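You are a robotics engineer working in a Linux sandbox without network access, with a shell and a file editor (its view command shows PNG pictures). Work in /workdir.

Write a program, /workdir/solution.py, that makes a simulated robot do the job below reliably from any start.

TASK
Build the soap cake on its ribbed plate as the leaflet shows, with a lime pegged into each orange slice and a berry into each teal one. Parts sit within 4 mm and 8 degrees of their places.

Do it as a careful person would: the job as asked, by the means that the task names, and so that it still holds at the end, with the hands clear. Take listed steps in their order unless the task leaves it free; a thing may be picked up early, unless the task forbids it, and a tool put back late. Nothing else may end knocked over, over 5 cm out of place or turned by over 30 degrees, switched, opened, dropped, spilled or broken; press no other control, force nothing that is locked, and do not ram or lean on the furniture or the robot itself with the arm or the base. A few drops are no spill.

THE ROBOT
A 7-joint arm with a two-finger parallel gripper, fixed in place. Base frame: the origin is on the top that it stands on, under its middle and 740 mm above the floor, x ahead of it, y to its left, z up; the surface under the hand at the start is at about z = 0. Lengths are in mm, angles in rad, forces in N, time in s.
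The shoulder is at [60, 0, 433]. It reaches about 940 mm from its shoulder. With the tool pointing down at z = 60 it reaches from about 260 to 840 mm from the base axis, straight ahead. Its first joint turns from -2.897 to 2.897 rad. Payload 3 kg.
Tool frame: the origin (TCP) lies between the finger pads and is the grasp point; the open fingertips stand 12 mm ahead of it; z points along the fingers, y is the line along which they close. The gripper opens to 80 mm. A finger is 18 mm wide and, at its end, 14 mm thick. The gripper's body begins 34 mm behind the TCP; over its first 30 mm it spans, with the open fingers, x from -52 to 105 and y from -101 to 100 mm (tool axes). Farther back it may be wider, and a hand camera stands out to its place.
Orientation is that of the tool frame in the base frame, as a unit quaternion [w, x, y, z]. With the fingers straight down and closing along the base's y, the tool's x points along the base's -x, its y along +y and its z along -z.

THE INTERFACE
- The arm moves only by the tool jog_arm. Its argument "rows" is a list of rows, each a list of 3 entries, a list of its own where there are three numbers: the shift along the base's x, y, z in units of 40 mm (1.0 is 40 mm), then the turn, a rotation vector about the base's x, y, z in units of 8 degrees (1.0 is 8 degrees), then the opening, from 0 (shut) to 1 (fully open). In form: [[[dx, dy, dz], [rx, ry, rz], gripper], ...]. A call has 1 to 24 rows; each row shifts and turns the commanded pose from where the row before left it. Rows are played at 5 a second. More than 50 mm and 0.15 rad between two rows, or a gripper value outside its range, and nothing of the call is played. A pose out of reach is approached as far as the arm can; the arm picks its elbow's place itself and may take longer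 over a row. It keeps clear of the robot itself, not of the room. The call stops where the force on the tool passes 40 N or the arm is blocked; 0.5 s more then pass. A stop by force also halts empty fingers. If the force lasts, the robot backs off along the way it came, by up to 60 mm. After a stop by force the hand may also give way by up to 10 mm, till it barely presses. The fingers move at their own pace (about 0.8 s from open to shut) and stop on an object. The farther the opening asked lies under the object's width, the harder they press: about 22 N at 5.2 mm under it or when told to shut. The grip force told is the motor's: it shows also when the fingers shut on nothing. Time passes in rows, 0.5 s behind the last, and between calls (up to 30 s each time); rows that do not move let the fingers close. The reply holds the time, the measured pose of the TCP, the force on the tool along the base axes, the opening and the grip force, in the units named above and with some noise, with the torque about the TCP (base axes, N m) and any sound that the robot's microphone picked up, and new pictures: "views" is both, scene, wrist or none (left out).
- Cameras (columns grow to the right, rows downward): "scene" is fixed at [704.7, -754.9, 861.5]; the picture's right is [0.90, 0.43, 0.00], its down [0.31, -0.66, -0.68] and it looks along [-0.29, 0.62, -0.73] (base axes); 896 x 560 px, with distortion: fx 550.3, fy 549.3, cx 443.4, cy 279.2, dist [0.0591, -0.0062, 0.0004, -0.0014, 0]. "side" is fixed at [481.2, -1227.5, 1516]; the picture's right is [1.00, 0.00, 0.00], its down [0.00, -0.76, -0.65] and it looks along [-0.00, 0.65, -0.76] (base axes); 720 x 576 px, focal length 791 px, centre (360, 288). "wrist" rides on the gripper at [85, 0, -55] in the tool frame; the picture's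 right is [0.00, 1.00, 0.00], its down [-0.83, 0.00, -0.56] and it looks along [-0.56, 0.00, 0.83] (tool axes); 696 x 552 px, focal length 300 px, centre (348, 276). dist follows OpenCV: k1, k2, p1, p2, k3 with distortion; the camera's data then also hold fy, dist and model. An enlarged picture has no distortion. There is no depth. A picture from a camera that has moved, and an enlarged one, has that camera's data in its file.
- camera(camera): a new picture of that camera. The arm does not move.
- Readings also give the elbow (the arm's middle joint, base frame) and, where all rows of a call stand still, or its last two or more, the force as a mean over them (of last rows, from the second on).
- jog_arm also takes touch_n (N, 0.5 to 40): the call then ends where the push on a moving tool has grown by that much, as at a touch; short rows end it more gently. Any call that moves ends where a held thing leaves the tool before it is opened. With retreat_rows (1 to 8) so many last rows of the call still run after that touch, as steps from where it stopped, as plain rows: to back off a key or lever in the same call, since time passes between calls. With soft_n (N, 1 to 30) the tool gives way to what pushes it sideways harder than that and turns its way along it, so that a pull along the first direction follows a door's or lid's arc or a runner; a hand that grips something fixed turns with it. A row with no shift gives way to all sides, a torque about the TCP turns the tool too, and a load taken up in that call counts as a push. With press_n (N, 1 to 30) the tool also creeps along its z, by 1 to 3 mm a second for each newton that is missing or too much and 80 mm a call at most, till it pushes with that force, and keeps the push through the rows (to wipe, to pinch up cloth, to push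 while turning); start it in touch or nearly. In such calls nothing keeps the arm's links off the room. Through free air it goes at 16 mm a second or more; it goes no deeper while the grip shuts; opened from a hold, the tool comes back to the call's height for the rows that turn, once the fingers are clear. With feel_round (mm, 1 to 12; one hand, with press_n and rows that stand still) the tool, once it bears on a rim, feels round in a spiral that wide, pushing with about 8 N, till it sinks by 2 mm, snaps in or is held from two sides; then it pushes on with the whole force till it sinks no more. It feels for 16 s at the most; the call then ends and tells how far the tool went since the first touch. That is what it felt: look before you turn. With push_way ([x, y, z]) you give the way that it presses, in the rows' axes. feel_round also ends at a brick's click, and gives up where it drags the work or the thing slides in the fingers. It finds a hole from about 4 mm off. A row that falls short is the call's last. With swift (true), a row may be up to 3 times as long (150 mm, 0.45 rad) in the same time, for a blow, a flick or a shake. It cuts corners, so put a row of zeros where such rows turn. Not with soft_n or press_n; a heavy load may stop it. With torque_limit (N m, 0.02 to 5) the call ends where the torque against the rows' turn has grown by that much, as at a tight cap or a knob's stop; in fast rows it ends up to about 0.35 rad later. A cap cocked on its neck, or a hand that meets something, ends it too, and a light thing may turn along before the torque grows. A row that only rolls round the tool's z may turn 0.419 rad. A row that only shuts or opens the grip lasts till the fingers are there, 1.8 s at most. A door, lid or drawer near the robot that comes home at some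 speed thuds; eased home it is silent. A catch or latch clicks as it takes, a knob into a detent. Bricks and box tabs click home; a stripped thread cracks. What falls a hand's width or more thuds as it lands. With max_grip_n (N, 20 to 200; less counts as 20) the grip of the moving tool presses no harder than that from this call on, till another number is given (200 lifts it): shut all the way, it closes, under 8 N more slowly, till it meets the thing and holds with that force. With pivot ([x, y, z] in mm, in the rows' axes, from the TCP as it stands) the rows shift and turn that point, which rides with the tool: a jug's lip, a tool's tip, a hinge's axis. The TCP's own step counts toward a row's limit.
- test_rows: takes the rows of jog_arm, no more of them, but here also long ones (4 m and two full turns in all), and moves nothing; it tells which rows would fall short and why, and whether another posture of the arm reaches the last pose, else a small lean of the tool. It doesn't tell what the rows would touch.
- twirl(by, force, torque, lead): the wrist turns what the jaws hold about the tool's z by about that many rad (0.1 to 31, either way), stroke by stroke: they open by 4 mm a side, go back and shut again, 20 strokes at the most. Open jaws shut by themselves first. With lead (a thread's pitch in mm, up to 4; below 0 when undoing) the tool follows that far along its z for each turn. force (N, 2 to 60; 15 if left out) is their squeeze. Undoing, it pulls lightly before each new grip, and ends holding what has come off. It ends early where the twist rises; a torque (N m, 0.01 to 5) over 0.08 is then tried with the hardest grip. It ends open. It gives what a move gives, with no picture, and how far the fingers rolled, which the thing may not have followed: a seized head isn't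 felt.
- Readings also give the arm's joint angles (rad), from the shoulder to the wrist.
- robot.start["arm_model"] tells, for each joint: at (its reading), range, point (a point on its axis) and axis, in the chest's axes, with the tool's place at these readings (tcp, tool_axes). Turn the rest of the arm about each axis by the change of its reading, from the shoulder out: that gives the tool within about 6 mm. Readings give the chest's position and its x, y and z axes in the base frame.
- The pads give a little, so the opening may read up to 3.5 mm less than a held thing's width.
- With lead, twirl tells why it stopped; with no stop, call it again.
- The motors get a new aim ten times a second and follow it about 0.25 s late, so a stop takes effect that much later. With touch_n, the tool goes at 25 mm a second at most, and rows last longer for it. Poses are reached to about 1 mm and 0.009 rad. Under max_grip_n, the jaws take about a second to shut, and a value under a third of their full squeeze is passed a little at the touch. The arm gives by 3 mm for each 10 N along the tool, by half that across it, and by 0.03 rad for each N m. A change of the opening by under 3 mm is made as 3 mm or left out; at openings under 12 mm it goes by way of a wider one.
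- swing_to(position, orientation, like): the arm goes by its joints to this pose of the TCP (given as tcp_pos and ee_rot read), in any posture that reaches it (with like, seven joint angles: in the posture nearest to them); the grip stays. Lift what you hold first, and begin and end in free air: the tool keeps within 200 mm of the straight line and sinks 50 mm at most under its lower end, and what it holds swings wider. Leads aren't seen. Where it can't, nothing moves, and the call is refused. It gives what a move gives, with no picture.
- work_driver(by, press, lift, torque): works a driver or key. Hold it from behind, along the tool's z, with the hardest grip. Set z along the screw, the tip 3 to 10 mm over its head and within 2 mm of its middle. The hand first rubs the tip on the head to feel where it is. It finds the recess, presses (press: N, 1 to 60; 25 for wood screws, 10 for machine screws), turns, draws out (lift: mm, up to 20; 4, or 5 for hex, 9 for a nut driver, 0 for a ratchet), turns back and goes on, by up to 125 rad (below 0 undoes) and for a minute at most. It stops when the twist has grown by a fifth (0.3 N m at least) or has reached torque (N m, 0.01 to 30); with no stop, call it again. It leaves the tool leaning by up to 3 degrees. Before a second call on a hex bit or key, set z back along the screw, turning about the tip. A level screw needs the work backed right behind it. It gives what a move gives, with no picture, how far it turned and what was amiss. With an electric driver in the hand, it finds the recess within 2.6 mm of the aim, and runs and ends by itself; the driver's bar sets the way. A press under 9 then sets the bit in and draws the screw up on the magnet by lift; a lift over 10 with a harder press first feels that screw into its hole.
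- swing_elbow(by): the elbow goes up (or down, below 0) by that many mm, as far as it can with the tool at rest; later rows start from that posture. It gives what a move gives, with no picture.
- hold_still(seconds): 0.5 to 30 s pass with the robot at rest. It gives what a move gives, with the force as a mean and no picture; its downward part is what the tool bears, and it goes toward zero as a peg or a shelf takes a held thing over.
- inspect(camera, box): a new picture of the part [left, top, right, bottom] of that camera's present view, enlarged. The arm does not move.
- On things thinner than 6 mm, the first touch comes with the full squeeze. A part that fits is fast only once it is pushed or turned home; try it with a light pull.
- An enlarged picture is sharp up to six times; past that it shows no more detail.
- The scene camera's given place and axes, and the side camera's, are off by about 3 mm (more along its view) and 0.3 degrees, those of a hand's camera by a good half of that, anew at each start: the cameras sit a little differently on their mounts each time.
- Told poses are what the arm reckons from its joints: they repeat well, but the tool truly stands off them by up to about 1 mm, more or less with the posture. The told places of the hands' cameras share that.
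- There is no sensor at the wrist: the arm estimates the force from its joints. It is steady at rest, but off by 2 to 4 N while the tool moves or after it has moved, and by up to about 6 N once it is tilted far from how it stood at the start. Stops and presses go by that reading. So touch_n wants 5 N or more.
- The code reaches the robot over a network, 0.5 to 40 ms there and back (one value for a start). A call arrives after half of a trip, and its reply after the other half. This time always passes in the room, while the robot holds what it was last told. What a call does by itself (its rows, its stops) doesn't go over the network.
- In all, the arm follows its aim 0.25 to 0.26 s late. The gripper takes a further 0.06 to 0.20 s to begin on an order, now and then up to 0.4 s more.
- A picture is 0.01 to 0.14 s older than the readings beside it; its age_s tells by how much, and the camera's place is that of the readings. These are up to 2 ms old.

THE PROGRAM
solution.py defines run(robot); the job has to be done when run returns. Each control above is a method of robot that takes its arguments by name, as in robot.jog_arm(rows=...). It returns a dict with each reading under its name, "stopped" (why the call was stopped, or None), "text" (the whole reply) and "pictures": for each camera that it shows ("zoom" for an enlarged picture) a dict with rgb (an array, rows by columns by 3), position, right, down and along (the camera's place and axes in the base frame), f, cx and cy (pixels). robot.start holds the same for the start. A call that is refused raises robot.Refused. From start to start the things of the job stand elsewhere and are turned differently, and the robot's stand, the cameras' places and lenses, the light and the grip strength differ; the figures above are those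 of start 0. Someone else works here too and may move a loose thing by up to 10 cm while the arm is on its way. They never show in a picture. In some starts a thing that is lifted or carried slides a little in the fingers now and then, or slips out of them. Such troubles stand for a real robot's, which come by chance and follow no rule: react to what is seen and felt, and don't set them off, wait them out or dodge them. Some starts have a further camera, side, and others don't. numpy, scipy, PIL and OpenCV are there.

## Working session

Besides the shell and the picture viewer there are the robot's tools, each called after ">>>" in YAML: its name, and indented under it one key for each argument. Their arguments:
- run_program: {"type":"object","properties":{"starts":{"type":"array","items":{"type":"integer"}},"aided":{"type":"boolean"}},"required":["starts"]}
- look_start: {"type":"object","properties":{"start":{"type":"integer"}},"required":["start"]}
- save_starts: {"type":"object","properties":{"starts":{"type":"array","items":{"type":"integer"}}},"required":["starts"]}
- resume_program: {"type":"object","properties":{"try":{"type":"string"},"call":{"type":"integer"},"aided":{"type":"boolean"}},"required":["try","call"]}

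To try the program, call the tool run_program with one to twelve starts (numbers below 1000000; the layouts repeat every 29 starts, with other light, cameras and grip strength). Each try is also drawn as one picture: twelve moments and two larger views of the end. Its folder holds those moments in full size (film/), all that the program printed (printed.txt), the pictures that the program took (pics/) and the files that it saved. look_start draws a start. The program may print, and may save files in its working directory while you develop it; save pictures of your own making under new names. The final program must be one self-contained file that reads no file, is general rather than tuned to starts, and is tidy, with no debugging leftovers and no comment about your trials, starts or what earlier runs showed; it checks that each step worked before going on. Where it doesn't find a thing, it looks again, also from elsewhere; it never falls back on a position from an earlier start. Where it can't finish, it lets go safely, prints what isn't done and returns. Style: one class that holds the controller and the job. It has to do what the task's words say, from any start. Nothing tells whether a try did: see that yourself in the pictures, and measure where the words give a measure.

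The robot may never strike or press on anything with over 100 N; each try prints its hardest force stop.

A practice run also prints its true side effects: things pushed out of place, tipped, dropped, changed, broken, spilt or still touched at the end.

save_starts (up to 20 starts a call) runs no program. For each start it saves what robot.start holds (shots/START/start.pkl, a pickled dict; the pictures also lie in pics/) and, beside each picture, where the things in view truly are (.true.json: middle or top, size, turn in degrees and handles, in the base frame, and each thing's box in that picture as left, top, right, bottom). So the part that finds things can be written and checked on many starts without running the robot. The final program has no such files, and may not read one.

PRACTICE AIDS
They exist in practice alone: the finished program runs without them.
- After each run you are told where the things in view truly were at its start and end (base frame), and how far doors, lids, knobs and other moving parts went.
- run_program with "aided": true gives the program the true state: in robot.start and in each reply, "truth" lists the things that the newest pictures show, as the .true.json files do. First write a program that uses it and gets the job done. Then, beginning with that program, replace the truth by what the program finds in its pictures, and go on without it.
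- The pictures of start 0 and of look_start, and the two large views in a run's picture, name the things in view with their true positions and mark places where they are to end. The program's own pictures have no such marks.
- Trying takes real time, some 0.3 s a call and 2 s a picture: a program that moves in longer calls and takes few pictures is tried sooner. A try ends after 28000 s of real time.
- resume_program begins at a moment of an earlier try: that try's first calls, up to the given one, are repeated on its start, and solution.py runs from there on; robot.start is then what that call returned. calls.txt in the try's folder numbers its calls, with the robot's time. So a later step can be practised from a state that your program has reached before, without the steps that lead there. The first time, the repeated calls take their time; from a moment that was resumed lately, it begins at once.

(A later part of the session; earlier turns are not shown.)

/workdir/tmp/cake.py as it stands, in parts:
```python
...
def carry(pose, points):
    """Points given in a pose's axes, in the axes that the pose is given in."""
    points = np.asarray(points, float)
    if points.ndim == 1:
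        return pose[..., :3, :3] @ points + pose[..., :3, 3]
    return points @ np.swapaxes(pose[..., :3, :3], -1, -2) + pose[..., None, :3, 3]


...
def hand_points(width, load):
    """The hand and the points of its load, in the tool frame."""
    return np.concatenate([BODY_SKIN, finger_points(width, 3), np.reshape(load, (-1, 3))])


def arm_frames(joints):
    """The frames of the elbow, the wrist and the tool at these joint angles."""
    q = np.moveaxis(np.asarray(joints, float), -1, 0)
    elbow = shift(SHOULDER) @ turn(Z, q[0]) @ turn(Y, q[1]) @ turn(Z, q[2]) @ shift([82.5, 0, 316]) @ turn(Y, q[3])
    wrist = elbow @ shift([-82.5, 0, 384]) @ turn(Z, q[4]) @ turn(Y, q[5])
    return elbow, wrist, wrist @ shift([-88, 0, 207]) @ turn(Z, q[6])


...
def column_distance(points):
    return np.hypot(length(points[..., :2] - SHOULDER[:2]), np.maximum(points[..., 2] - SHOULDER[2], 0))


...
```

```bash
cd /workdir; cat src/6_job.py src/9_run.py; cat tmp/dev_run.py tmp/wrap_run.py tmp/st.py tmp/sim.py tmp/lg.py
```

```text
    # ------------------------------------------------------------ choosing the next move

    def empty_slots(self):
        empty = [slot for slot in self.slots if not any(sits_in(part, slot) for part in self.parts)]
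        return sorted(empty, key=lambda slot: RECIPE.index(slot.kind))

    def loose_parts(self):
        return [part for part in self.parts if not any(sits_in(part, slot) for slot in self.slots)]

    def maps(self, without=None):
        return Record(low=self.ground(without), high=self.airspace(), near=self.joints, failed=self.failed)

    def cake_goals(self, maps, kind, pose):
        """Sets of poses on the cake for a part that is due, each with the drop that is allowed there."""
        empty = self.empty_slots()
        slots = [slot for slot in empty if slot.kind == kind == empty[0].kind and is_vacant(maps.low, slot)]
        drop = 5 if kind in TOPPINGS else 0
        if slots:
            yield np.concatenate([variants(kind, slot.pose) for slot in slots]), drop
        # A lime that can only be held by its tips goes in crosswise and is turned with a second grasp.
        if slots and kind == "lime" and min(length((pose - slot.pose)[:3, 3]) for slot in slots) > 10:
            yield np.concatenate([slot.pose @ turn(Z, steps(24)) for slot in slots]), 8

    def plan_onto_cake(self, part, maps):
        picks = (best_pick(maps, part.kind, part.pose, *goals) for goals in self.cake_goals(maps, part.kind, part.pose))
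        return next(filter(None, picks), None)

    def plan_regrasp(self, part, maps):
        """A pick that lays a part on the mat so that the next grasp can finish it, or at least more upright."""
        kind, spots = part.kind, free_spots(maps.low)
        for rest in RESTS[kind]:
            goals = resting_poses(kind, rest, spots)
            if tilt(rest) < tilt(part.pose) + 15 * DEG and best_pick(maps, kind, part.pose, goals, TABLE_DROP):
                goals = [goal for goal in goals[:16] if self.plan_onto_cake(Record(kind=kind, pose=goal), maps)]
                pick = best_pick(maps, kind, part.pose, np.array(goals), TABLE_DROP)
                if pick:
                    return pick
        lower = table_goals(maps, kind, tilt(part.pose) - 20 * DEG)
        return next(filter(None, (best_pick(maps, kind, part.pose, *goals) for goals in lower)), None)

    def plan_set_aside(self, part, maps):
        """A pick that moves a part, lying as it does, to a free spot."""
        spots = free_spots(maps.low)
        spots = spots[length(spots - part.pose[:3, 3]) > 60]
        goals = resting_poses(part.kind, shift(-part.pose[:3, 3]) @ part.pose, spots)
        picks = (best_pick(maps, part.kind, part.pose, goals, TABLE_DROP, rough) for rough in (False, True))
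        return next(filter(None, picks), None)

    def next_pick(self):
        """The part to take next and how: straight onto the cake, else for a regrasp, else out of another's way."""
        empty, loose = self.empty_slots(), self.loose_parts()
        due = [part for part in loose if part.kind == empty[0].kind]
        # Awkward parts go first, while there is a choice of places.
        due.sort(key=lambda part: (part.pose[2, 3] < 45, -round(tilt(part.pose), 1), -length(part.pose[:2, 3])))
        places = np.array([thing.pose[:3, 3] for thing in due + empty if thing.kind == empty[0].kind])
        nearness = [length(places - part.pose[:3, 3]).min() for part in loose]
        in_the_way = [loose[index] for index in np.argsort(nearness) if 0 < nearness[index] < 110]
        if not any(is_vacant(self.ground(), slot) for slot in empty if slot.kind == empty[0].kind):
            due = [part for part in due if self.plan_onto_cake(part, self.maps(part))]
        for plan, parts in ((self.plan_onto_cake, due), (self.plan_regrasp, due),
                            (self.plan_set_aside, due + in_the_way)):
            for part in parts:
                pick = plan(part, self.maps(part))
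                if pick:
                    return part, pick
        self.failed = []
        raise RuntimeError(f"no grasp for any {empty[0].kind} part")

    # ------------------------------------------------------------ picking and placing

    def fit_closely(self, kind, pose, information, slack):
        """Fits a part to one enlarged view. Returns its pose and the fit's support."""
        view = self.zoom(middle(kind, pose), REACH[kind] + 18)
        return fit([view], kind, pose, information, slack) if view else (pose, 0.0)

    def check_reach(self, tool):
        if "would fall short" in self.robot.test_rows(rows=self.rows_to(tool, 40)[:24])["text"]:
            self.failed.append(tool)
            raise RuntimeError("the arm cannot go straight down here")

    def descend(self, tool, stages, way=Z):
        """Goes down to a pose in stages of (height over it, mm a row). Returns how far over it the hand ends."""
        for height, step in stages:
            if not self.glide(shift(way * height / way[2]) @ tool, step, touch_n=TOUCH_FORCE):
                break
        return self.tool[2, 3] - tool[2, 3]

    def withdraw(self, way):
        self.glide(shift(way) @ self.tool, 12)

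    def hover(self, plan):
        try:
            self.travel(plan.hover)
        except RuntimeError:
            if not self.reading["stopped"]:
                self.failed.append(plan.tool)
            raise

    def pick(self, part, plan):
        """Looks at a part from above, takes it and lifts it."""
        self.set_grip(plan.opening)
        self.hover(plan)
        self.rest()
        pose, support = self.fit_closely(part.kind, part.pose, trust([5, 5, 0.3, 0.3, 0.3, 10]), 6.0)
        if support < 0.4:
            self.forget(part)
            self.search(part.pose[:3, 3])
            raise RuntimeError(f"a {part.kind} part is not where it was")
        moved, part.pose = length(middle(part.kind, pose) - middle(part.kind, part.pose)), pose
        tool = pose @ np.linalg.inv(plan.hold)
        if moved > 3 or length(turn_between(tool, plan.tool)) > 8 * DEG and part.kind not in ROUND:
            raise RuntimeError(f"a {part.kind} part has shifted")
        self.check_reach(tool)
        short = self.descend(tool, ((35, 5), (6, 3), (0, 1.5)), plan.way)
        if short < 2.5:
            self.set_grip(0)
        self.forget(part)
        width = self.reading["width"]
        if short >= 2.5 or width < EMPTY_WIDTH or abs(width + 1.5 - plan.width) > 4 and not plan.rough:
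            self.failed.append(tool)
            self.set_grip(plan.opening)
            self.withdraw(plan.way)
            self.search(pose[:3, 3])
            raise RuntimeError(f"the fingers missed a {part.kind} part")
        hold = np.linalg.inv(self.tool) @ pose
        hold[1, 3] = plan.hold[1, 3]
        self.load = Record(kind=part.kind, hold=hold, width=plan.width, gauge=width, rough=plan.rough, tries=0,
                           goals=[(plan.goals, plan.drop + 2)])
        self.withdraw(plan.way)
        self.check_load()

    def check_load(self):
        """Measures how the load lies in the fingers, or searches for it if it has slipped out."""
        load = self.load
        self.rest()
        if abs(self.reading["width"] - load.gauge) > 1.5:
            self.rest(2.0)
        load.gauge = self.reading["width"]
        if load.gauge < EMPTY_WIDTH:
            self.load, place = None, self.tool[:3, 3]
            self.set_grip(80)
            self.search(place)
            raise RuntimeError(f"a {load.kind} part slipped out of the fingers")
        pose = self.tool @ load.hold
        view = None if load.rough else self.zoom(middle(load.kind, pose), REACH[load.kind] + 18)
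        if view:
            load.hold = np.linalg.inv(view.tool) @ fit_in_hand(view, load.kind, view.tool @ load.hold)

    def deliver(self):
        """Carries the load to where it was picked for or, failing that, to a free spot, and lets go of it there."""
        load, maps = self.load, self.maps()
        load.tries += 1
        options = chain(load.goals if load.tries < 4 else [], table_goals(maps, load.kind, np.pi))
        plan = next(filter(None, (best_delivery(maps, load.kind, load.hold, load.width, *goals) for goals in options)),
                    None)
        if plan is None:
            raise RuntimeError(f"no place to put a {load.kind} part")
        planned = load.hold
        try:
            self.hover(plan)
        finally:
            self.check_load()
        if distance_between(load.kind, planned, load.hold) > 4:
            raise RuntimeError(f"a {load.kind} part slid in the fingers")
        slot = next((slot for slot in self.slots
                     if slot.kind == load.kind and length((slot.pose - plan.goal)[:3, 3]) < 1), None)
        goal = plan.goal
        if slot and slot.base:
            hole = carry(goal, Z * PEG_LENGTH)
            seen = locate_hole([view for view in [self.zoom(hole, 25)] if view], hole, (1, 1, 0.6))
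            goal = goal if seen is None else shift(seen - hole) @ goal
        self.lower(goal, plan.raised, maps.low, NUDGES[load.kind in TOPPINGS] if slot else [(0, 0)])
        self.set_grip(plan.opening)
        self.load = None
        self.withdraw(Z * HOVER)
        self.rest()
        if slot:
            self.confirm(slot, goal)
        else:
            self.study([Record(kind=load.kind, place=middle(load.kind, goal), views=[])])

    def lower(self, goal, raised, ground, nudges):
        """Sets the load gently into its seat; where it meets an edge, it is lifted and tried a little aside."""
        load = self.load
        entry = max(-headroom(ground, carry(goal, CORNERS[load.kind]), 4), raised)
        axes = goal if load.kind in SLICES else upright_axes(self.tool)
        self.check_reach(shift(Z * raised) @ goal @ np.linalg.inv(load.hold))
        for nudge in nudges:
            tool = shift(axes[:3, :2] @ nudge) @ goal @ np.linalg.inv(load.hold)
            stages = [(height, step) for height, step in ((entry + 9, 5), (entry + 3, 2))
                      if height < self.tool[2, 3] - tool[2, 3] + 1]
            short = self.descend(tool, stages + [(raised or -0.7, 1.5)])
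            seated = short < (9.5 if load.kind in TOPPINGS else raised + 1.6) or nudge is nudges[-1] and short < 5
            if seated and abs(self.reading["width"] - load.gauge) < 1.5:
                return
            self.withdraw(Z * 4)
            self.check_load()
        self.failed.append(tool)
        self.withdraw(Z * HOVER)
        raise RuntimeError(f"a {load.kind} part does not go into its place")

    # ------------------------------------------------------------ checking the work

    def confirm(self, slot, pose):
        """Looks whether the part that was let go is in its slot; if it is not, searches for it."""
        if slot.kind in HOLES:
            hole = carry(pose, HOLES[slot.kind])
            seen = locate_hole([view for view in [self.zoom(hole, 30)] if view], hole, (3, 3, 0.1))
            pose = None if seen is None else shift(seen - hole) @ pose
        else:
            pose, support = self.fit_closely(slot.kind, pose, trust([1, 1, 1, 2, 2, 10]), 4.0)
            pose = pose if support > 0.4 else None
        if pose is None:
            self.search(slot.pose[:3, 3])
            raise RuntimeError(f"a {slot.kind} part is not in its place")
        self.parts.append(Record(kind=slot.kind, pose=pose))

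    def inspect(self):
        """Looks the cake over from three sides, measuring the open holes and the toppings."""
        centre = carry(self.plate, Z * (PLATE_FLOOR + SLICE_HEIGHT))
        views = [self.zoom(centre, 95) for _ in self.tour(centre, 3, 220, (58, 72), 1.0)]
        for slot in self.slots:
            part = next((part for part in self.parts if sits_in(part, slot)), None)
            if slot.base and part:
                part.pose, support = fit(views, part.kind, part.pose, trust([3, 3, 3, 4, 4, 10]), 4.0)
                if support < 0.35:
                    self.forget(part)
            elif slot.base:
                base = next(part for part in self.parts if sits_in(part, slot.base))
                hole = carry(base.pose, HOLES[base.kind])
                seen = locate_hole(views, hole, (3, 3, 1))
                if seen is not None:
                    base.pose = shift(seen - hole) @ base.pose
                    slot.pose[:3, 3] = seen - Z * PEG_LENGTH

    # ------------------------------------------------------------ the job

    def step(self):
        """Does the one thing that the state of the work calls for. True once the cake is complete."""
        if self.load:
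            return self.deliver()
        if not self.slots:
            return self.survey()
        empty = self.empty_slots()
        due = empty[0].kind if empty else None
        lost = [kind for kind in RECIPE if self.missing(kind)]
        if due in ("lime", None) and due not in self.inspected:
            self.inspected = {due}
            return self.inspect()
        if lost and (self.searches == 0 or due in lost and all(part.kind != due for part in self.loose_parts())):
            places = carry(self.mat, [(0, 0, 0), (280, 0, 0), (-280, 0, 0), (0, 200, 0), (0, -200, 0)])
            self.search(places[self.searches % len(places)])
            if any(self.missing(kind) for kind in lost):
                raise RuntimeError(f"not found yet: {', '.join(filter(self.missing, RECIPE))}")
        elif empty:
            self.inspected.discard(None)
            self.pick(*self.next_pick())
        return not empty

    def let_go(self):
        """Puts a load down where that is safe, else straight below, and lifts the hand clear."""
        for _ in range(2):
            if self.load:
                self.load.goals = []
                with suppress(RuntimeError):
                    self.deliver()
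        if self.load:
            self.glide(shift(-Z * self.tool[2, 3]) @ self.tool, 1.5, touch_n=TOUCH_FORCE)
            self.set_grip(self.reading["width"] + 12)
        self.withdraw(Z * HOVER)

    def build(self):
        """Works step by step until the cake is complete, or until setback follows setback with no progress."""
        setbacks, fewest = 0, np.inf
        for _ in range(MOST_STEPS):
            try:
                if self.step():
                    print("The cake is complete.")
                    return
            except RuntimeError as setback:
                print(f"Setback: {setback}.")
                setbacks += 1
            if self.slots and len(self.empty_slots()) < fewest:
                setbacks, fewest = 0, len(self.empty_slots())
            if setbacks > MOST_SETBACKS:
                break
        self.let_go()
        print("Not done:", ", ".join(slot.kind for slot in self.empty_slots()) or "the cake could not be checked")

def run(robot):
    CakeBuilder(robot).build()
"""dev wrapper: runs cake.CakeBuilder with a log (log.txt), overlays (dbg/) and state pickles"""
import sys,os,time,pickle,traceback,builtins,importlib.util
import numpy as np
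def make(robot,opts):
    src=open('/workdir/tmp/cake.py').read(); open('cake_used.py','w').write(src)
    import types; cake=types.ModuleType('cake'); exec(compile(src,'cake_used.py','exec'),cake.__dict__); sys.modules['cake']=cake
    g=cake.__dict__; cv2=cake.cv2; R=cake.Record
    np.set_printoptions(precision=1,suppress=True,linewidth=250)
    os.makedirs('dbg',exist_ok=True); LOG=open('log.txt','w'); N=[0]; SET=[]; B=[]
    def log(*a):
        print(f"{B[0].reading['t']:6.0f}",*a,file=LOG,flush=True)
    def pr(*a):
        log('###',*a); SET.append(' '.join(map(str,a)))
    g['print']=pr
    def slim(v): return R(**{**vars(v),'masks':{},'outlines':{},'image':cv2.imencode('.jpg',v.image,[1,97,cv2.IMWRITE_JPEG_SAMPLING_FACTOR,cv2.IMWRITE_JPEG_SAMPLING_FACTOR_444])[1]})
    def save(tag,**d):
        N[0]+=1; pickle.dump(d,open(f'dbg/{N[0]:03d}_{tag}.pkl','wb')); return f'#{N[0]}'
    def desc(T): return f"{T[:3,3].round()} lean {180-np.degrees(cake.tilt(T)):.0f} cam {np.degrees(np.arcsin(np.clip(T[2,0],-1,1))):.0f} sl {np.degrees(np.arcsin(T[2,1])):.0f}"
    def pdesc(k,T): return f"{k} {cake.middle(k,T)} t{np.degrees(cake.tilt(T)):.0f} h{np.degrees(np.arctan2(T[1,0],T[0,0])):.0f}"
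    of,oh,orec=cake.fit,cake.locate_hole,cake.recognise; inner=[0]
    def fit(views,kind,pose,info,slack=6.0):
        r=of(views,kind,pose,info,slack)
        if not inner[0]:
            who=sys._getframe(1).f_code.co_name; who=sys._getframe(2).f_code.co_name if who in('fit_closely','<genexpr>','<listcomp>') else who
            A=views[0].tool[:3,:3] if who=='check_load' else np.eye(3)
            log('  fit',who,kind,save(who,views=[slim(v) for v in views],kind=kind,before=pose,after=r[0],info=info,slack=slack),'d',A.T@(cake.middle(kind,r[0])-cake.middle(kind,pose)),'r',A.T@np.degrees(cake.turn_between(pose,r[0])),f'sup {r[1]:.2f}')
        return r
    def rec(views,kind,place):
        inner[0]+=1
        try: r=orec(views,kind,place)
        finally: inner[0]-=1
        log('  rec',pdesc(kind,r[0]),f'sup {r[1]:.2f} n{len(views)}',save('rec',views=[slim(v) for v in views],kind=kind,place=place,before=r[0],after=r[0])); return r
    def hole(views,place,doubt):
        r=oh(views,place,doubt); log('  hole',sys._getframe(1).f_code.co_name,save('hole',views=[slim(v) for v in views],place=place,found=r),None if r is None else r-place); return r
    ohand=cake.fit_in_hand
    def hand(view,kind,pose):
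        inner[0]+=1
        try: r=ohand(view,kind,pose); sup=of([view],kind,r,np.eye(6)*1e6,1.0)[1]
        finally: inner[0]-=1
        A=view.tool[:3,:3]
        log('  fit check_load',kind,save('hand',views=[slim(view)],kind=kind,before=pose,after=r),'d',A.T@(cake.middle(kind,r)-cake.middle(kind,pose)),'r',A.T@np.degrees(cake.turn_between(pose,r)),f'sup {sup:.2f}'); return r
    g['fit'],g['locate_hole'],g['recognise'],g['fit_in_hand']=fit,hole,rec,hand
    class Dev(cake.CakeBuilder):
        def state(s): return dict(plate=s.plate,mat=s.mat,leaflet=s.leaflet,furniture=R(origin=s.furniture.origin,height=cv2.imencode('.png',np.round(s.furniture.height*10).astype(np.uint16))[1],grown={}),parts=s.parts,slots=s.slots,gains=s.gains,correction=s.correction,mount=s.mount,failed=s.failed,joints=s.joints)
        def survey(s):
            super().survey(); log('survey',len(s.parts),'plate',s.plate[:2,3],'corr',s.correction[:3,3],'gains',s.gains)
        def next_pick(s):
            tag=save('state',**s.state()); t=time.time(); part,p=super().next_pick()
            log('PICK',pdesc(part.kind,part.pose),f"cost {p.cost:.1f} {'ROUGH ' if p.rough else ''}w{p.width:.0f}/{p.opening:.0f}",desc(p.tool),f'way {p.way[:2].round()}' if p.way[:2].any() else '','->',p.goals[0][:3,3].round(),f'{time.time()-t:.0f}s',tag,'call',CALLS[0]); return part,p
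        def set_grip(s,o):
            super().set_grip(o)
            if o==0: log('  closed',s.reading['width'],s.reading['gripper_force'])
        def descend(s,tool,st,*a):
            r=super().descend(tool,st,*a); log('  descend',desc(tool) if sys._getframe(1).f_code.co_name!='pick' else '',f'to {st[-1][0]:.1f} short {r:.1f} err',(s.tool[:2,3]-tool[:2,3]),f"{np.degrees(cake.length(cake.turn_between(tool,s.tool))):.1f}deg F",np.array(s.reading['force']),'STOP' if s.reading['stopped'] else ''); return r
        def search(s,place):
            log('SEARCH',place.round(),{k:s.missing(k) for k in cake.RECIPE if s.missing(k)}); super().search(place)
        def inspect(s):
            log('INSPECT'); return super().inspect()
        def step(s):
            if opts.get('until') and opts['until'](s): return True
            return super().step()
    CALLS=[0]
    class Rob:
        def __getattr__(s,n):
            a=getattr(robot,n)
            if n in('start','Refused'): return a
            def f(**k):
                CALLS[0]+=1
                try: r=a(**k)
                except robot.Refused as e: log('  REFUSED',n,str(e)[:60],B[0].joints.round(2).tolist(),np.round(k.get('like',0),2).tolist()); raise
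                if r.get('stopped') and not(n=='jog_arm' and k.get('touch_n') and 'touch' in r['stopped']): log('  stopped',n,r['stopped'][:200],r.get('force'))
                if n=='test_rows' and 'would fall short' in r['text']: log('  test_rows',r['text'][:300])
                return r
            return f
    b=Dev(Rob()); B.append(b); return b,cake,log,SET
def run(robot,**opts):
    t0=time.time(); b,cake,log,SET=make(robot,opts)
    try:
        if opts.get('prepare'): opts['prepare'](b,cake,log)
        b.build()
    except Exception:
        log(traceback.format_exc()); print(traceback.format_exc()[-400:])
    print(f"{time.time()-t0:.0f}s",len(SET)-1,'setbacks;',SET[-1][:150] if SET else '')
import sys; sys.path.insert(0,'/workdir/tmp')
from dev_run import run
"""load a saved state into an offline CakeBuilder"""
import sys,pickle,glob,numpy as np,cv2
sys.path.insert(0,'/workdir/tmp')
import cake
from cake import *
np.set_printoptions(precision=2,suppress=True,linewidth=200)
def state(run,s,n):
    d=pickle.load(open(glob.glob(f'/workdir/runs/{run}_start{s}/dbg/{n:03d}_*.pkl')[0],'rb'))
    b=CakeBuilder.__new__(CakeBuilder); j=d.pop('joints'); b.__dict__.update(d)
    b.furniture.height=(cv2.imdecode(b.furniture.height,-1)/10).astype(np.float32)
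    T=arm_frames(j)[2]; x,y,z,w=Rotation.from_matrix(T[:3,:3]).as_quat()
    b.reading={'joint angles':j,'tcp_pos':T[:3,3],'ee_rot':[w,x,y,z],'width':80.0}; b.load=None
    return b
def item(run,s,n):
    d=pickle.load(open(glob.glob(f'/workdir/runs/{run}_start{s}/dbg/{n:03d}_*.pkl')[0],'rb'))
    for v in d['views']: v.image=cv2.imdecode(v.image,1)
    return Record(**d)
def draw(v,kind,poses,cols=((255,0,255),(0,255,0),(0,200,255)),w=520):
    im=v.image.copy()
    for p in outline(v,kind)[0].astype(int): im[p[1],p[0]]=(255,255,255)
    for T,c in zip(poses,cols):
        for piece in SHAPES[kind]:
            px=project(v,carry(T,piece))[0]; cv2.polylines(im,[(cv2.convexHull(px.astype(np.float32))*16).astype(np.int32)],True,c,1,cv2.LINE_AA,4)
    return cv2.resize(im,(w,int(w*im.shape[0]/im.shape[1])),interpolation=cv2.INTER_AREA)
def sheet(ims,cols,name='/workdir/tmp/m0.png'):
    h=max(i.shape[0] for i in ims); w=max(i.shape[1] for i in ims); rows=(len(ims)+cols-1)//cols; S=np.zeros((rows*h,cols*w,3),np.uint8)
    for k,i in enumerate(ims): S[k//cols*h:k//cols*h+i.shape[0],k%cols*w:k%cols*w+i.shape[1]]=i
    cv2.imwrite(name,S[...,::-1])
def show(items,cols=3,w=460):
    ims=[]
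    for run,s,n in items:
        d=item(run,s,n)
        for v in d.views:
            if hasattr(d,'kind'): im=draw(v,d.kind,[d.before,d.after],w=w)
            else:
                im=v.image.copy(); cv2.polylines(im,[project(v,d.place+ring(3.7,0,24))[0].astype(np.int32)],True,(255,0,255)); im=cv2.resize(im,(w,int(w*im.shape[0]/im.shape[1])))
            cv2.putText(im,f'{s}#{n}',(5,18),0,0.6,(255,255,0),2); ims.append(im)
    sheet(ims,cols)
if __name__=='__main__':
    run=sys.argv[1]; show([(run,*map(int,a.split('#'))) for a in sys.argv[2:]])
"""offline plan simulation on saved surveys"""
from ev import *
import os
def state(s):
    f=f'/workdir/tmp/state{s}.pkl'
    if os.path.exists(f): return pickle.load(open(f,'rb'))
    d=load(s); corr,centre=pickle.load(open(f'/workdir/tmp/cal{s}.pkl','rb'))
    b=CakeBuilder.__new__(CakeBuilder); b.correction=corr; b.parts=[]
    b.plate=d.plate.copy(); b.plate[:2,3]=centre[:2]; b.slots=cake_slots(b.plate); b.map_furniture(d.wide,b.plate[:3,3])
    for x in d.spots:
        for v in x.views: v.camera=v.told@corr
        if len(x.views)>1 and b.missing(x.kind):
            T,sup=recognise([blanked(v,b.known(x.kind)) for v in x.views],x.kind,x.place)
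            if sup>.45: b.parts.append(Record(kind=x.kind,pose=T,support=sup))
    for k,t,p,e,dt,dy in compare(s,b.parts):
        if abs(e).max()>2 or abs(dt)>3 or abs(dy)>2 or p.support<.6: print('   ',s,k,t['centre'],t['tilt'],e,round(dt,1),round(dy,1),p and round(p.support,2))
    st=dict(plate=b.plate,mat=b.mat,leaflet=b.leaflet,furniture=b.furniture,parts=b.parts); pickle.dump(st,open(f,'wb')); return st
def builder(st):
    b=CakeBuilder.__new__(CakeBuilder); vars(b).update(st); b.slots=cake_slots(b.plate); b.failed=[]; b.load=None
    b.reading={'joint angles':[0,0,0,2.4,0,.7,0]}; return b
def desc(T): return f"lean {180-np.degrees(tilt(T)):.0f} cam {np.degrees(np.arcsin(T[2,0])):.0f} sl {np.degrees(np.arcsin(T[2,1])):.0f}"
def simulate(s,st,thr=1.2):
    b=builder(st); T0=time.time(); n=0; idle=0
    while b.empty_slots() and idle<7:
        n+=1; t0=time.time()
        if all(p.kind!=b.empty_slots()[0].kind for p in b.loose_parts()):
            sl=b.empty_slots()[0]; print('   missing',sl.kind); b.parts.append(Record(kind=sl.kind,pose=sl.pose)); continue
        try: part,pick=b.next_pick()
        except RuntimeError as e: print('   FAIL',e,[(p.pose[:3,3].round(),int(np.degrees(tilt(p.pose)))) for p in b.loose_parts() if p.kind==b.empty_slots()[0].kind]); break
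        b.forget(part); d=best_delivery(b.maps(),part.kind,pick.hold,pick.width,pick.goals,pick.drop)
        new=Record(kind=part.kind,pose=d.goal); cake=any(sits_in(new,sl) for sl in b.slots)
        idle=0 if cake else idle+1
        if pick.cost>3 or not cake or time.time()-t0>8:
            print(f"   {part.kind} {part.pose[:3,3].round()} t{np.degrees(tilt(part.pose)):.0f} cost {pick.cost:.1f} {"ROUGH" if pick.rough else ""} w{pick.width:.0f}/{pick.opening:.0f} [{desc(pick.tool)}] way {pick.way.round()} -> {'cake' if cake else d.goal[:3,3].round()} t{np.degrees(tilt(d.goal)):.0f} [{desc(d.tool)}] up {d.raised:.1f} {time.time()-t0:.1f}s")
        if not cake and d.goal[2,3]<45:
            r=min(RESTS[part.kind],key=lambda r:abs(tilt(r)-tilt(d.goal)))
            if abs(tilt(r)-tilt(d.goal))>.05: new.pose=resting_poses(part.kind,r,middle(part.kind,d.goal)[None]*[1,1,0]+9*Z)[0]
        b.parts.append(new); b.reading['joint angles']=d.hover
    print(s,'moves',n,'left',len(b.empty_slots()),round(time.time()-T0),'s',flush=True)
if __name__=='__main__':
    for s in (map(int,sys.argv[1:]) if sys.argv[1:] else surveys()): simulate(s,state(s))
"""compact view of run logs: only anomalies. usage: lg.py RUN [starts...] [-a t0 t1]"""
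import sys,glob,re
import numpy as np
def nums(s): return [float(x) for x in re.findall(r'-?\d+\.?\d*',s)]
def show(f):
    L=open(f).read().split('\n'); out=[]; lastpick=None; seen=False; prev=None; rep=0
    for l in L:
        b=l[7:]; flag=False
        if b.startswith('survey'): seen=True; flag=int(b.split()[1])!=18
        elif b.startswith('PICK'):
            lastpick=re.sub(r' +',' ',l); c=float(re.search(r'cost (\S+)',b)[1]); continue
        elif b.startswith('  fit'):
            m=re.search(r'fit (\S+) (\S+) #\d+ d \[(.*?)\] r \[(.*?)\] sup (\S+)',b); d=np.array(nums(m[3])); r=np.array(nums(m[4])); s=float(m[5])
            if m[2] in('core','berry','cream'): r=r[:2]
            flag=np.linalg.norm(d)>2 or np.linalg.norm(r)>4 or s<(0.45 if m[1]=='check_load' else 0.65)
        elif b.startswith('  hole'):
            flag='None' in b or np.linalg.norm(nums(b.split('[')[1]))>2
        elif b.startswith('  descend'):
            m=re.search(r'to (\S+) short (\S+)',b); flag=float(m[2])-float(m[1])>2.2
        elif b.startswith('  rec'): flag=seen or float(re.search(r'sup (\S+)',b)[1])<0.6
        elif b.startswith('  closed'): flag=False
        elif b.startswith('  stopped'): flag='changed by as much' not in b
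        elif b.startswith('INSPECT'): flag=False
        else: flag=bool(l.strip())
        if flag:
            key=re.sub(r'[-\d. ]+','',l)
            if key==prev:
                rep+=1
                if rep>1: lastpick=None; continue
            else:
                if rep>1: out.append(f'       (x{rep-1} more)')
                rep=0
            prev=key
            if lastpick: out.append(lastpick[:150]); lastpick=None
            out.append('  '+re.sub(r' +',' ',l)[:170])
    print('==',f.split('/')[-2]); print('\n'.join(out[:MAX]))
    if len(out)>MAX: print('...',len(out)-MAX,'more; last:',out[-1])
a=sys.argv[1:]; MAX=45
if '-m' in a: i=a.index('-m'); MAX=int(a[i+1]); del a[i:i+2]
if '-a' in a:
    i=a.index('-a'); t0,t1=float(a[i+1]),float(a[i+2])
    for l in open(f'/workdir/runs/{a[0]}_start{a[1]}/log.txt'):
        try: t=float(l[:6])
        except: t=t0
        if t0<=t<=t1 and 'changed by as much' not in l: print(re.sub(r' +',' ',l.rstrip())[:170])
else:
    for f in ([f'/workdir/runs/{a[0]}_start{s}/log.txt' for s in a[1:]] or sorted(glob.glob(f'/workdir/runs/{a[0]}_start*/log.txt'))): show(f)
```

```bash
cd /workdir; grep -h REFUSED runs/015_start*/log.txt | cut -c8-80 | sed 's/\[.*//' | sort | uniq -c; ls runs/015_start6; head -c 900 runs/015_start6/calls.txt; grep -n "refus" -i runs/015_start6/calls.txt | head -3 | cut -c1-600; ls runs
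```

```text
    332   REFUSED swing_to it found no way there; nothing moved 
cake_used.py
calls.txt
dbg
film
film.png
log.txt
pics
printed.txt
solution.py
1 2.9 s swing_to
2 3.9 s hold_still
3 3.9 s camera
4 4.0 s inspect
5 5.9 s swing_to
6 7.7 s swing_to
7 8.7 s hold_still
8 8.8 s camera
9 8.8 s inspect
10 12.3 s swing_to
11 15.7 s swing_to
12 16.8 s hold_still
13 16.8 s camera
14 16.8 s inspect
15 19.2 s swing_to
16 20.2 s hold_still
17 20.2 s camera
18 20.3 s inspect
19 24.1 s swing_to
20 25.1 s hold_still
21 25.1 s inspect
22 27.4 s swing_to
23 29.5 s swing_to
24 30.6 s hold_still
25 30.6 s inspect
26 33.3 s swing_to
27 36.0 s swing_to
28 38.6 s swing_to
29 39.6 s hold_still
30 39.6 s inspect
31 44.5 s swing_to
32 45.5 s hold_still
33 45.5 s inspect
34 45.6 s inspect
35 45.6 s inspect
36 45.7 s inspect
37 45.7 s inspect
38 45.7 s inspect
39 45.8 s inspect
40 45.8 s inspect
41 48.6 s swing_to
42 49.6 s hold_still
43 49.7 s inspect
44 49.7 s inspect
45 49.8 s inspect
46 49.8 s inspect
47 49.8 s inspect
48 49.9 s inspect
49 49.9 s inspect003_start3
004_start3
005_start3
006_start3
007_start3
008_start3
009_start3
010_start21
010_start24
011_start21
012_start0
012_start1
012_start12
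012_start17
012_start2
012_start22
012_start24
012_start25
012_start27
012_start28
012_start6
012_start7
013_start0
013_start12
013_start7
013_start9
014_start0
014_start12
014_start9
015_start1
015_start11
015_start12
015_start17
015_start2
015_start21
015_start22
015_start24
015_start27
015_start28
015_start6
015_start9
```

```bash
cd /workdir; cat src/2_vision.py | sed -n 1,424p | grep -n "^def \|^[A-Z_]* = " 
```

```text
3:def make_view(picture, gains=1.0):
16:def project(view, points):
23:def in_picture(view, pixels, border=2):
27:def sample(image, pixels):
34:def hand_boxes(opening):
39:def behind_hand(view, points):
51:def uncovered(view):
61:def colour_mask(view, kind):
73:def outline(view, kind):
97:def silhouette_gaps(view, kind, pose, pixels):
117:def nearby_outline(view, kind, pose, slack):
128:def trust(sigmas, axes=np.eye(4)):
134:def fit(views, kind, pose, information, slack=6.0):
162:def fit_in_hand(view, kind, pose):
172:def find_hole(view, place, axes=np.eye(4), search=6.0):
189:def centre_of_colour(views, kind, place):
201:def recognise(views, kind, place):
225:def blanked(view, parts):
236:def locate_hole(views, place, doubt):
249:def hole_evidence(views, kind, pose):
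258:def top_view(views, images, centre, half, cell, z):
271:def brightness(view):
276:def find_plate(views):
291:def find_rectangle(top, size, guess, play):
310:def find_spots(views, kind, centre):
328:def plate_colour(views, centre):
333:def rib_heading(views, centre):
345:def find_leaflet(views):
372:def calibrate(views, centre):
395:def paint(ground, corners):
411:def widened(ground, margin):
419:def headroom(ground, points, margin):
```

```bash
cd /workdir; cat > tmp/an_ref.py <<'E'
import sys,re,glob,json
sys.path.insert(0,'/workdir/tmp')
from cake import *
np.set_printoptions(precision=2,suppress=True,linewidth=220)
seen=set()
for f in sorted(glob.glob(f'/workdir/runs/{sys.argv[1]}_start*/log.txt')):
    for l in open(f):
        if 'REFUSED' in l:
            a,b=[np.array(json.loads(x)) for x in re.findall(r'\[.*?\]',l)]
            k=(tuple(a.round(1)),tuple(b.round(1)))
            if k in seen: continue
            seen.add(k)
            J=np.linspace(a,b,12); e,w,t=arm_frames(J)
            odd=(np.abs(J[:,4]).max()>1.9, J[:,3].max()>2.92, J[:,1].min()<-1)
            ball=column_distance(carry(w,[(-88,0,0),(-88,0,50)])).min()
            hp=carry(t,hand_points(60,[])); hand=np.where(hp[...,2]>200,column_distance(hp),999).min()
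            ok=not any(odd) and ball>230 and hand>140
            if ok or '-a' in sys.argv: print(f.split('/')[-2],l[:6],a,b,'ball',int(ball),'hand',int(hand),'z',t[[0,-1],:3,3].round().tolist())
print(len(seen))
E
python3 tmp/an_ref.py 015
```

```text
015_start1    868 [-0.31 -0.55 -0.28  2.8  -0.17  0.93 -2.81] [-0.87 -0.99  0.39  2.84  0.42  1.23 -1.02] ball 315 hand 193 z [[342.0, -182.0, 352.0], [324.0, -112.0, 429.0]]
015_start12   3769 [-0.68  0.42 -0.3   2.37 -1.7  -0.35 -1.03] [-0.8   0.41 -0.11  2.53 -0.76 -0.14  0.14] ball 401 hand 322 z [[424.0, -301.0, 186.0], [412.0, -335.0, 156.0]]
015_start12   3769 [-0.68  0.42 -0.3   2.37 -1.7  -0.35 -1.03] [-0.81  0.24 -0.1   2.56 -0.81 -0.    0.19] ball 401 hand 325 z [[424.0, -301.0, 186.0], [407.0, -349.0, 211.0]]
015_start12   3770 [-0.64  0.39 -0.33  2.33 -1.87 -0.36 -0.84] [-0.8   0.23 -0.12  2.54 -0.89 -0.01  0.28] ball 401 hand 326 z [[426.0, -301.0, 202.0], [413.0, -355.0, 222.0]]
126
```

```bash
cd /workdir; grep -H "slipped out\|slid in\|left the\|leaves\|not where it was\|has shifted" runs/01[35]_start*/log.txt | cut -c6-200 | sed 's/log.txt://' | head -60; grep -h "stopped" runs/015_start*/log.txt | cut -c8-110 | sed 's/[-0-9.]\+/N/g' | sort | uniq -c | sort -rn | head
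```

```text
013_start0/   392 ### Setback: a teal part slid in the fingers.
013_start0/   433 ### Setback: a teal part slid in the fingers.
013_start12/   349   stopped swing_to the held thing left the tool; the commanded pose is now the measured one [-1.0, 1.0, -0.7]
013_start12/   352 ### Setback: the held thing left the tool; the commanded pose is now the measured one.
013_start12/   386 ### Setback: a teal part slipped out of the fingers.
013_start7/   206   stopped jog_arm stopped in row 2: the held thing left the tool; the commanded pose is now the measured one [-0.9, -0.2, -2.1]
013_start7/   208 ### Setback: stopped in row 2: the held thing left the tool; the commanded pose is now the measured one.
013_start7/   248 ### Setback: a orange part slipped out of the fingers.
015_start1/   167 ### Setback: a orange part slid in the fingers.
015_start1/   198   stopped jog_arm stopped in row 5: the held thing left the tool; the commanded pose is now the measured one [-0.4, 0.2, -1.4]
015_start1/   238 ### Setback: a orange part slipped out of the fingers.
015_start1/   265 ### Setback: a orange part slid in the fingers.
015_start1/   307   stopped jog_arm stopped in row 6: the held thing left the tool; the commanded pose is now the measured one [1.3, -0.2, -1.6]
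015_start1/   348 ### Setback: a orange part slipped out of the fingers.
015_start1/   632   stopped swing_to the held thing left the tool; the commanded pose is now the measured one [-1.3, -1.4, -1.5]
015_start1/   649 ### Setback: a core part slipped out of the fingers.
015_start12/   245 ### Setback: a orange part is not where it was.
015_start12/  3252   stopped jog_arm stopped in row 5: the held thing left the tool; the commanded pose is now the measured one [-1.5, 0.2, 0.0]
015_start12/  3312 ### Setback: a lime part slipped out of the fingers.
015_start17/  1522   stopped jog_arm stopped in row 6: the held thing left the tool; the commanded pose is now the measured one [1.1, 0.3, -0.8]
015_start17/  1556 ### Setback: a teal part slipped out of the fingers.
015_start17/  1598   stopped jog_arm stopped in row 6: the held thing left the tool; the commanded pose is now the measured one [0.7, -0.6, -1.1]
015_start17/  1630 ### Setback: a teal part slipped out of the fingers.
015_start17/  4519   stopped jog_arm stopped in row 6: the held thing left the tool; the commanded pose is now the measured one [-0.7, 1.9, -1.1]
015_start17/  4556 ### Setback: a teal part slipped out of the fingers.
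015_start17/  6145   stopped swing_to the held thing left the tool; the commanded pose is now the measured one [1.3, -1.1, 0.3]
015_start17/  6185 ### Setback: a teal part slipped out of the fingers.
015_start2/   311   stopped jog_arm stopped in row 1: the held thing left the tool; the commanded pose is now the measured one [1.1, 1.8, -0.4]
015_start2/   474 ### Setback: a berry part is not where it was.
015_start21/  2812 ### Setback: a lime part slid in the fingers.
015_start24/   379   stopped jog_arm stopped in row 7: the held thing left the tool; the commanded pose is now the measured one [1.0, -0.3, -0.1]
015_start24/   413 ### Setback: a orange part slipped out of the fingers.
015_start24/   710 ### Setback: a teal part is not where it was.
015_start24/   728   stopped jog_arm stopped in row 5: the held thing left the tool; the commanded pose is now the measured one [-1.5, -1.2, 0.5]
015_start24/   761 ### Setback: a teal part slipped out of the fingers.
015_start24/  1722   stopped jog_arm stopped in row 5: the held thing left the tool; the commanded pose is now the measured one [-0.4, -0.2, 0.1]
015_start24/  1762 ### Setback: a teal part slipped out of the fingers.
015_start24/  3458   stopped swing_to the held thing left the tool; the commanded pose is now the measured one [-1.1, 0.3, 0.3]
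015_start24/  3487 ### Setback: a teal part slipped out of the fingers.
015_start24/  5411   stopped jog_arm stopped in row 6: the held thing left the tool; the commanded pose is now the measured one [1.2, -0.2, 0.5]
015_start24/  5453 ### Setback: a teal part slipped out of the fingers.
015_start24/  6366   stopped jog_arm stopped in row 5: the held thing left the tool; the commanded pose is now the measured one [0.7, 0.3, -0.1]
015_start24/  6394 ### Setback: a teal part slipped out of the fingers.
015_start24/  6736   stopped jog_arm stopped in row 7: the held thing left the tool; the commanded pose is now the measured one [1.6, -0.3, 0.0]
015_start24/  6763 ### Setback: a teal part slipped out of the fingers.
015_start27/   903 ### Setback: a lime part slipped out of the fingers.
015_start6/   475   stopped jog_arm stopped in row 7: the held thing left the tool; the commanded pose is now the measured one [-1.3, -0.8, 0.3]
015_start6/   510 ### Setback: a teal part slipped out of the fingers.
015_start9/   388 ### Setback: a teal part slid in the fingers.
    130   stopped jog_arm stopped in row N: the force on the tool changed by as much as was asked; the commande
     18   stopped jog_arm stopped in row N: the force on the tool changed by as much as was asked; the command
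     14   stopped jog_arm stopped in row N: the held thing left the tool; the commanded pose is now the measure
      2   stopped swing_to the held thing left the tool; the commanded pose is now the measured one [N, N,
      1   stopped swing_to the held thing left the tool; the commanded pose is now the measured one [N, N
      1   stopped jog_arm stopped in row N: the force on the tool passed its limit at N N (the readings are fr
```

```bash
cd /workdir; python3 tmp/lg.py 015 1 -a 590 700 | head -30; awk '$2>600 && $2<650' runs/015_start1/calls.txt | tr '\n' ';'; echo; python3 tmp/lg.py 015 9 -a 0 99999 | grep -n "cream" | head -14
```

```text
 591 closed 52.9 21.9
 594 fit check_load teal #71 d [-0.2 -0. 0.2] r [-0.1 -0.1 -0.2] sup 0.92
 600 fit check_load teal #72 d [-0. -0. 0.1] r [-0. -0.3 0. ] sup 0.82
 610 descend [521. 86. 53.] lean 0 cam 0 sl -0 to -0.7 short 0.1 err [0.4 0.5] 0.3deg F [ 0.4 -0.3 1.8]
 613 hole confirm #73 [-0.1 0.1 0. ]
 613 PICK core [714.1 281.5 37.5] t0 h-4 cost 0.0 w54/80 [714. 282. 64.] lean 0 cam 0 sl 0 -> [465. 87. 25.] 0s #74 call 487
 618 fit pick core #75 d [0.1 0. 0.3] r [-0.1 0. -0.3] sup 1.00
 625 descend to 0.0 short -0.2 err [0.3 0.7] 0.4deg F [-2.3 -1.7 -0.9]
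 627 closed 54.0 21.7
 630 fit check_load core #76 d [-0.1 0.1 -0.2] r [-0. -0.2 0.1] sup 0.94
 632 stopped swing_to the held thing left the tool; the commanded pose is now the measured one [-1.3, -1.4, -1.5]
 638 SEARCH [566. 140. 142.] {'core': 1}
 649 ### Setback: a core part slipped out of the fingers.
 649 SEARCH [646. -97. 0.] {'core': 1}
 667 ### Setback: not found yet: core.
 667 SEARCH [505. 46. 0.] {'core': 1}
 684 ### Setback: not found yet: core.
 684 SEARCH [705. 242. 0.] {'core': 1}
477 600.3 s hold_still;478 600.3 s inspect;479 600.4 s test_rows;480 601.5 s jog_arm;481 602.9 s jog_arm;482 608.2 s jog_arm;483 609.7 s jog_arm;484 610.6 s jog_arm;485 611.9 s jog_arm;486 613.0 s hold_still;487 613.0 s inspect;488 614.3 s jog_arm;489 617.0 s swing_to;490 618.0 s hold_still;491 618.0 s inspect;492 618.1 s test_rows;493 620.6 s jog_arm;494 623.1 s jog_arm;495 624.6 s jog_arm;496 626.9 s jog_arm;497 628.8 s jog_arm;498 629.8 s hold_still;499 629.8 s inspect;500 632.1 s swing_to;501 633.3 s swing_to;502 634.3 s hold_still;503 636.9 s hold_still;504 638.4 s jog_arm;505 640.3 s swing_to;506 641.3 s hold_still;507 641.4 s camera;508 644.4 s swing_to;509 645.4 s hold_still;510 645.4 s camera;511 648.2 s swing_to;512 649.2 s hold_still;513 649.3 s camera;
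18: 131 rec cream [ 419. -218.7 30.7] t0 h0 sup 0.96 n3 #18
192: 880 PICK cream [ 419. -218.7 30.7] t0 h0 cost 0.4 w32/58 [ 419. -219. 32.] lean 0 cam 0 sl 0 -> [465. 86. 70.] 2s #132 call 656
193: 886 fit pick cream #133 d [ 0. 0.4 -0. ] r [ 0. 0. -0.] sup 0.97
196: 897 fit check_load cream #134 d [0.4 0.3 0.1] r [-0.1 -0.6 -0. ] sup 0.71
197: 900 fit check_load cream #135 d [ 0.1 -0.1 -0.1] r [-0.2 -0.1 -0. ] sup 0.73
200: 909 fit confirm cream #137 d [3. 0.8 1.9] r [-0.3 -0.4 1.1] sup 0.91
201: 909 PICK cream [467.9 86.9 93.6] t0 h36 cost 0.1 w32/58 [468. 87. 97.] lean 0 cam -0 sl -0 -> [465. 86. 70.] 1s #138 call 680
202: 913 fit pick cream #139 d [ 0.5 0.2 -0. ] r [ 0. -0. -2.5] sup 0.90
205: 923 fit check_load cream #140 d [0.6 0.1 0.6] r [-0.1 -0.6 0.1] sup 0.71
206: 925 fit check_load cream #141 d [-0. 0. 0.2] r [-0.1 -0.4 0. ] sup 0.73
209: 934 fit confirm cream #143 d [1.2 0.8 0.5] r [-0.1 0.2 -4.6] sup 0.93
210: 934 PICK cream [468.7 88.3 93. ] t0 h30 cost 0.3 w32/46 [469. 88. 96.] lean 0 cam 0 sl -0 -> [465. 86. 70.] 2s #144 call 704
211: 938 fit pick cream #145 d [ 0.1 -0. -0. ] r [-0. 0. 0.1] sup 0.91
214: 948 fit check_load cream #146 d [0.4 0.2 0.3] r [-0.1 -0.5 0. ] sup 0.72Exception ignored on flushing sys.stdout:
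BrokenPipeError: [Errno 32] Broken pipe
```

```bash
cd /workdir; grep -n "PICK core" -A8 runs/015_start9/log.txt | cut -c1-150 | sed 's/  */ /g' | head -12; grep "hole inspect" runs/015_start9/log.txt | head -9| sed 's/  */ /g'; python3 tmp/lg.py 015 9 -a 899 935 | cut -c1-140; sed -n 128,188p src/2_vision.py; sed -n 236,248p src/2_vision.py
```

```text
104: 562 PICK core [847.2 313.9 36.3] t19 h46 cost 4.8 w54/80 [849. 319. 67.] lean 35 cam 34 sl 6 -> [466. 86. 25.] 1s #70 call 417
105- 569 fit pick core #71 d [-0.5 0.2 -0.2] r [ 0. 0. -0.8] sup 0.99
106- 576 descend to 0.0 short -0.1 err [-0.2 -0.4] 0.4deg F [-1.1 0.6 1.8] 
107- 578 closed 54.0 24.6
108- 581 fit check_load core #72 d [ 0.1 -0.1 0.2] r [ 0. -0.5 -0.1] sup 0.83
109- 590 fit check_load core #73 d [0.5 0.1 0.5] r [-0. -0.6 0. ] sup 0.84
110- 598 stopped jog_arm stopped in row 5: the force on the tool changed by as much as was asked; the commanded pose now lies on the row's line, a
111- 600 descend [473. 87. 84.] lean 54 cam 54 sl 0 to -0.7 short 0.9 err [ 0.1 -0.3] 0.5deg F [ 0.2 -0.2 -0.7] STOP
112- 604 hole confirm #74 [-1.4 -0.4 0. ]
 619 hole inspect #75 [ 0. 0.5 -0.7]
 619 hole inspect #76 [ 0.5 0.3 -0.7]
 619 hole inspect #77 [ 0.4 0.3 -0.7]
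 619 hole inspect #78 [-0.6 0.4 -0.7]
 619 hole inspect #79 [ 0.3 0.5 -0.8]
 619 hole inspect #80 [ 0.8 -0.1 -0.7]
 619 hole inspect #81 [ 0.6 0.2 -0.7]
 619 hole inspect #82 [ 0.3 0.3 -0.6]
 619 hole inspect #83 [ 0.2 0.4 -0.4]
 900 fit check_load cream #135 d [ 0.1 -0.1 -0.1] r [-0.2 -0.1 -0. ] sup 0.73
 900 hole deliver #136 [-0.1 0.1 -0. ]
 906 descend [466. 86. 92.] lean 1 cam 1 sl -0 to 2.5 short 3.2 err [0.2 0. ] 0.3deg F [0.7 0.6 2.6]
 909 fit confirm cream #137 d [3. 0.8 1.9] r [-0.3 -0.4 1.1] sup 0.91
 909 PICK cream [467.9 86.9 93.6] t0 h36 cost 0.1 w32/58 [468. 87. 97.] lean 0 cam -0 sl -0 -> [465. 86. 70.] 1s #138 call 680
 913 fit pick cream #139 d [ 0.5 0.2 -0. ] r [ 0. -0. -2.5] sup 0.90
 918 descend to 0.0 short -0.0 err [0.1 0.2] 0.4deg F [-0.8 0.1 1.2]
 920 closed 31.0 24.7
 923 fit check_load cream #140 d [0.6 0.1 0.6] r [-0.1 -0.6 0.1] sup 0.71
 925 fit check_load cream #141 d [-0. 0. 0.2] r [-0.1 -0.4 0. ] sup 0.73
 925 hole deliver #142 [2.5 1.5 0.7]
 931 descend [468. 88. 96.] lean 1 cam 1 sl -0 to -0.7 short 0.5 err [0.6 0.8] 0.2deg F [-2.3 -0.3 3.7]
 934 fit confirm cream #143 d [1.2 0.8 0.5] r [-0.1 0.2 -4.6] sup 0.93
 934 PICK cream [468.7 88.3 93. ] t0 h30 cost 0.3 w32/46 [469. 88. 96.] lean 0 cam 0 sl -0 -> [465. 86. 70.] 2s #144 call 704
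def trust(sigmas, axes=np.eye(4)):
    """Information matrix for a pose: shifts (mm) and turns (degrees) along and about the given axes."""
    basis = np.kron(np.eye(2), axes[:3, :3])
    return basis @ np.diag((np.array(sigmas, float) * np.repeat([1, DEG], 3)) ** -2) @ basis.T


def fit(views, kind, pose, information, slack=6.0):
    """Moves a shape onto the outlines in the views. Returns its pose and the share of its rim that they bear out."""
    start, pose, data = pose, pose.copy(), [nearby_outline(view, kind, pose, slack) for view in views]
    finest = 0.9 if kind == "cream" else 0.45
    # The arm's told poses are a little off, so each of several views may shift by itself.
    wobble, firmness = np.zeros((len(data), 3)), 1.5 if len(data) > 1 else 1e4
    for scale in np.r_[np.geomspace(slack, finest, 9), [finest] * 3]:
        centre = middle(kind, pose)
        matrix = np.eye(6 + wobble.size) * firmness
        matrix[:6, :6] = information
        pull = matrix @ np.r_[middle(kind, start) - centre, turn_between(pose, start), -wobble.ravel()]
        for index, d in enumerate(data):
            gaps, normals, points = silhouette_gaps(d.view, kind, shift(wobble[index]) @ pose, d.pixels)
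            usable = ((normals * d.normals).sum(1) > (0.0 if scale > 3 else 0.6)) & ~behind_hand(d.view, points)
            weights = usable * d.spacing * d.scale / (1 + (gaps / scale) ** 2) ** 2 / (1.5 * scale ** 2)
            lean = -(normals * (d.pixels - d.view.centre)).sum(1) / d.view.focal
            push = np.c_[normals, lean] @ d.view.camera[:3, :3].T
            jacobian = np.c_[push, np.cross(points - centre, push), np.kron(np.arange(len(data)) == index, push)]
            matrix += jacobian.T @ (weights[:, None] * jacobian)
            pull += jacobian.T @ (weights * gaps)
            d.explained = d.spacing * (usable * np.exp(-0.5 * (gaps / (1.6 * finest)) ** 2)).sum()
        step = np.linalg.solve(matrix, pull)
        pose = shift(centre + step[:3]) @ turn(step[3:6]) @ shift(-centre) @ pose
        wobble += step[6:].reshape(-1, 3)
    hulls = [cv2.convexHull(project(view, carry(pose, CORNERS[kind]))[0].astype(np.float32)) for view in views]
    return pose, np.mean([d.explained / cv2.arcLength(hull, True) for d, hull in zip(data, hulls)])


def fit_in_hand(view, kind, pose):
    """The pose of a held part: about as it was, unless it fits clearly better slid down or swung between the pads."""
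    axes = upright_axes(view.tool)
    firm, support = fit([view], kind, pose, trust([1, 1, 0.6, 1, 2, 1], axes), 3.0)
    guesses = [shift(-Z * drop) @ turned_in_place(kind, pose, axes[:3, 1] * swing * DEG)
               for drop, swing in ((0, 0), (4, 0), (9, 0), (2, 15), (2, -15))]
    fits = [fit([view], kind, guess, trust([2, 1, 5, 1, 8, 1], axes), 4.0) for guess in guesses]
    return max(fits + [(firm, support + 0.06)], key=lambda pair: pair[1])[0]


def find_hole(view, place, axes=np.eye(4), search=6.0):
    """The middle of a dark peg hole near a place on a flat face, or None."""
    ticks = np.arange(-search - 6, search + 6, 0.25)
    patch = place + lattice(ticks, ticks, [0]) @ axes[:3, :3].T
    pixels = project(view, patch)[0]
    if not in_picture(view, pixels).all():
        return None
    value = sample(view.image, pixels.reshape(len(ticks), -1, 2)).max(-1)
    dark = (value < 0.68 * np.median(value)) & ~behind_hand(view, patch).reshape(value.shape)
    dark = cv2.morphologyEx(dark.astype(np.uint8), cv2.MORPH_OPEN, np.ones((5, 5)))
    for contour in cv2.findContours(dark, cv2.RETR_EXTERNAL, cv2.CHAIN_APPROX_NONE)[0]:
        (column, row), radius = cv2.minEnclosingCircle(contour)
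        if abs(radius / 4 - HOLE_RADIUS) < 0.7 and cv2.contourArea(contour) > 0.6 * np.pi * radius ** 2:
            return place + axes[:3, :2] @ (ticks[0] + np.array([row, column]) / 4)
    return None


def locate_hole(views, place, doubt):
    """A level hole's place from its sight lines and an estimate with these doubts (mm); None if no view shows it."""
    matrix = np.diag(np.array(doubt, float) ** -2)
    pull, sightings = matrix @ place, 0
    for view in views:
        seen = find_hole(view, place)
        if seen is not None:
            ray = unit(seen - view.camera[:3, 3])
            across = (np.eye(3) - np.outer(ray, ray)) / 0.25 ** 2
            matrix, pull, sightings = matrix + across, pull + across @ seen, sightings + 1
    return np.linalg.solve(matrix, pull) if sightings else None
```

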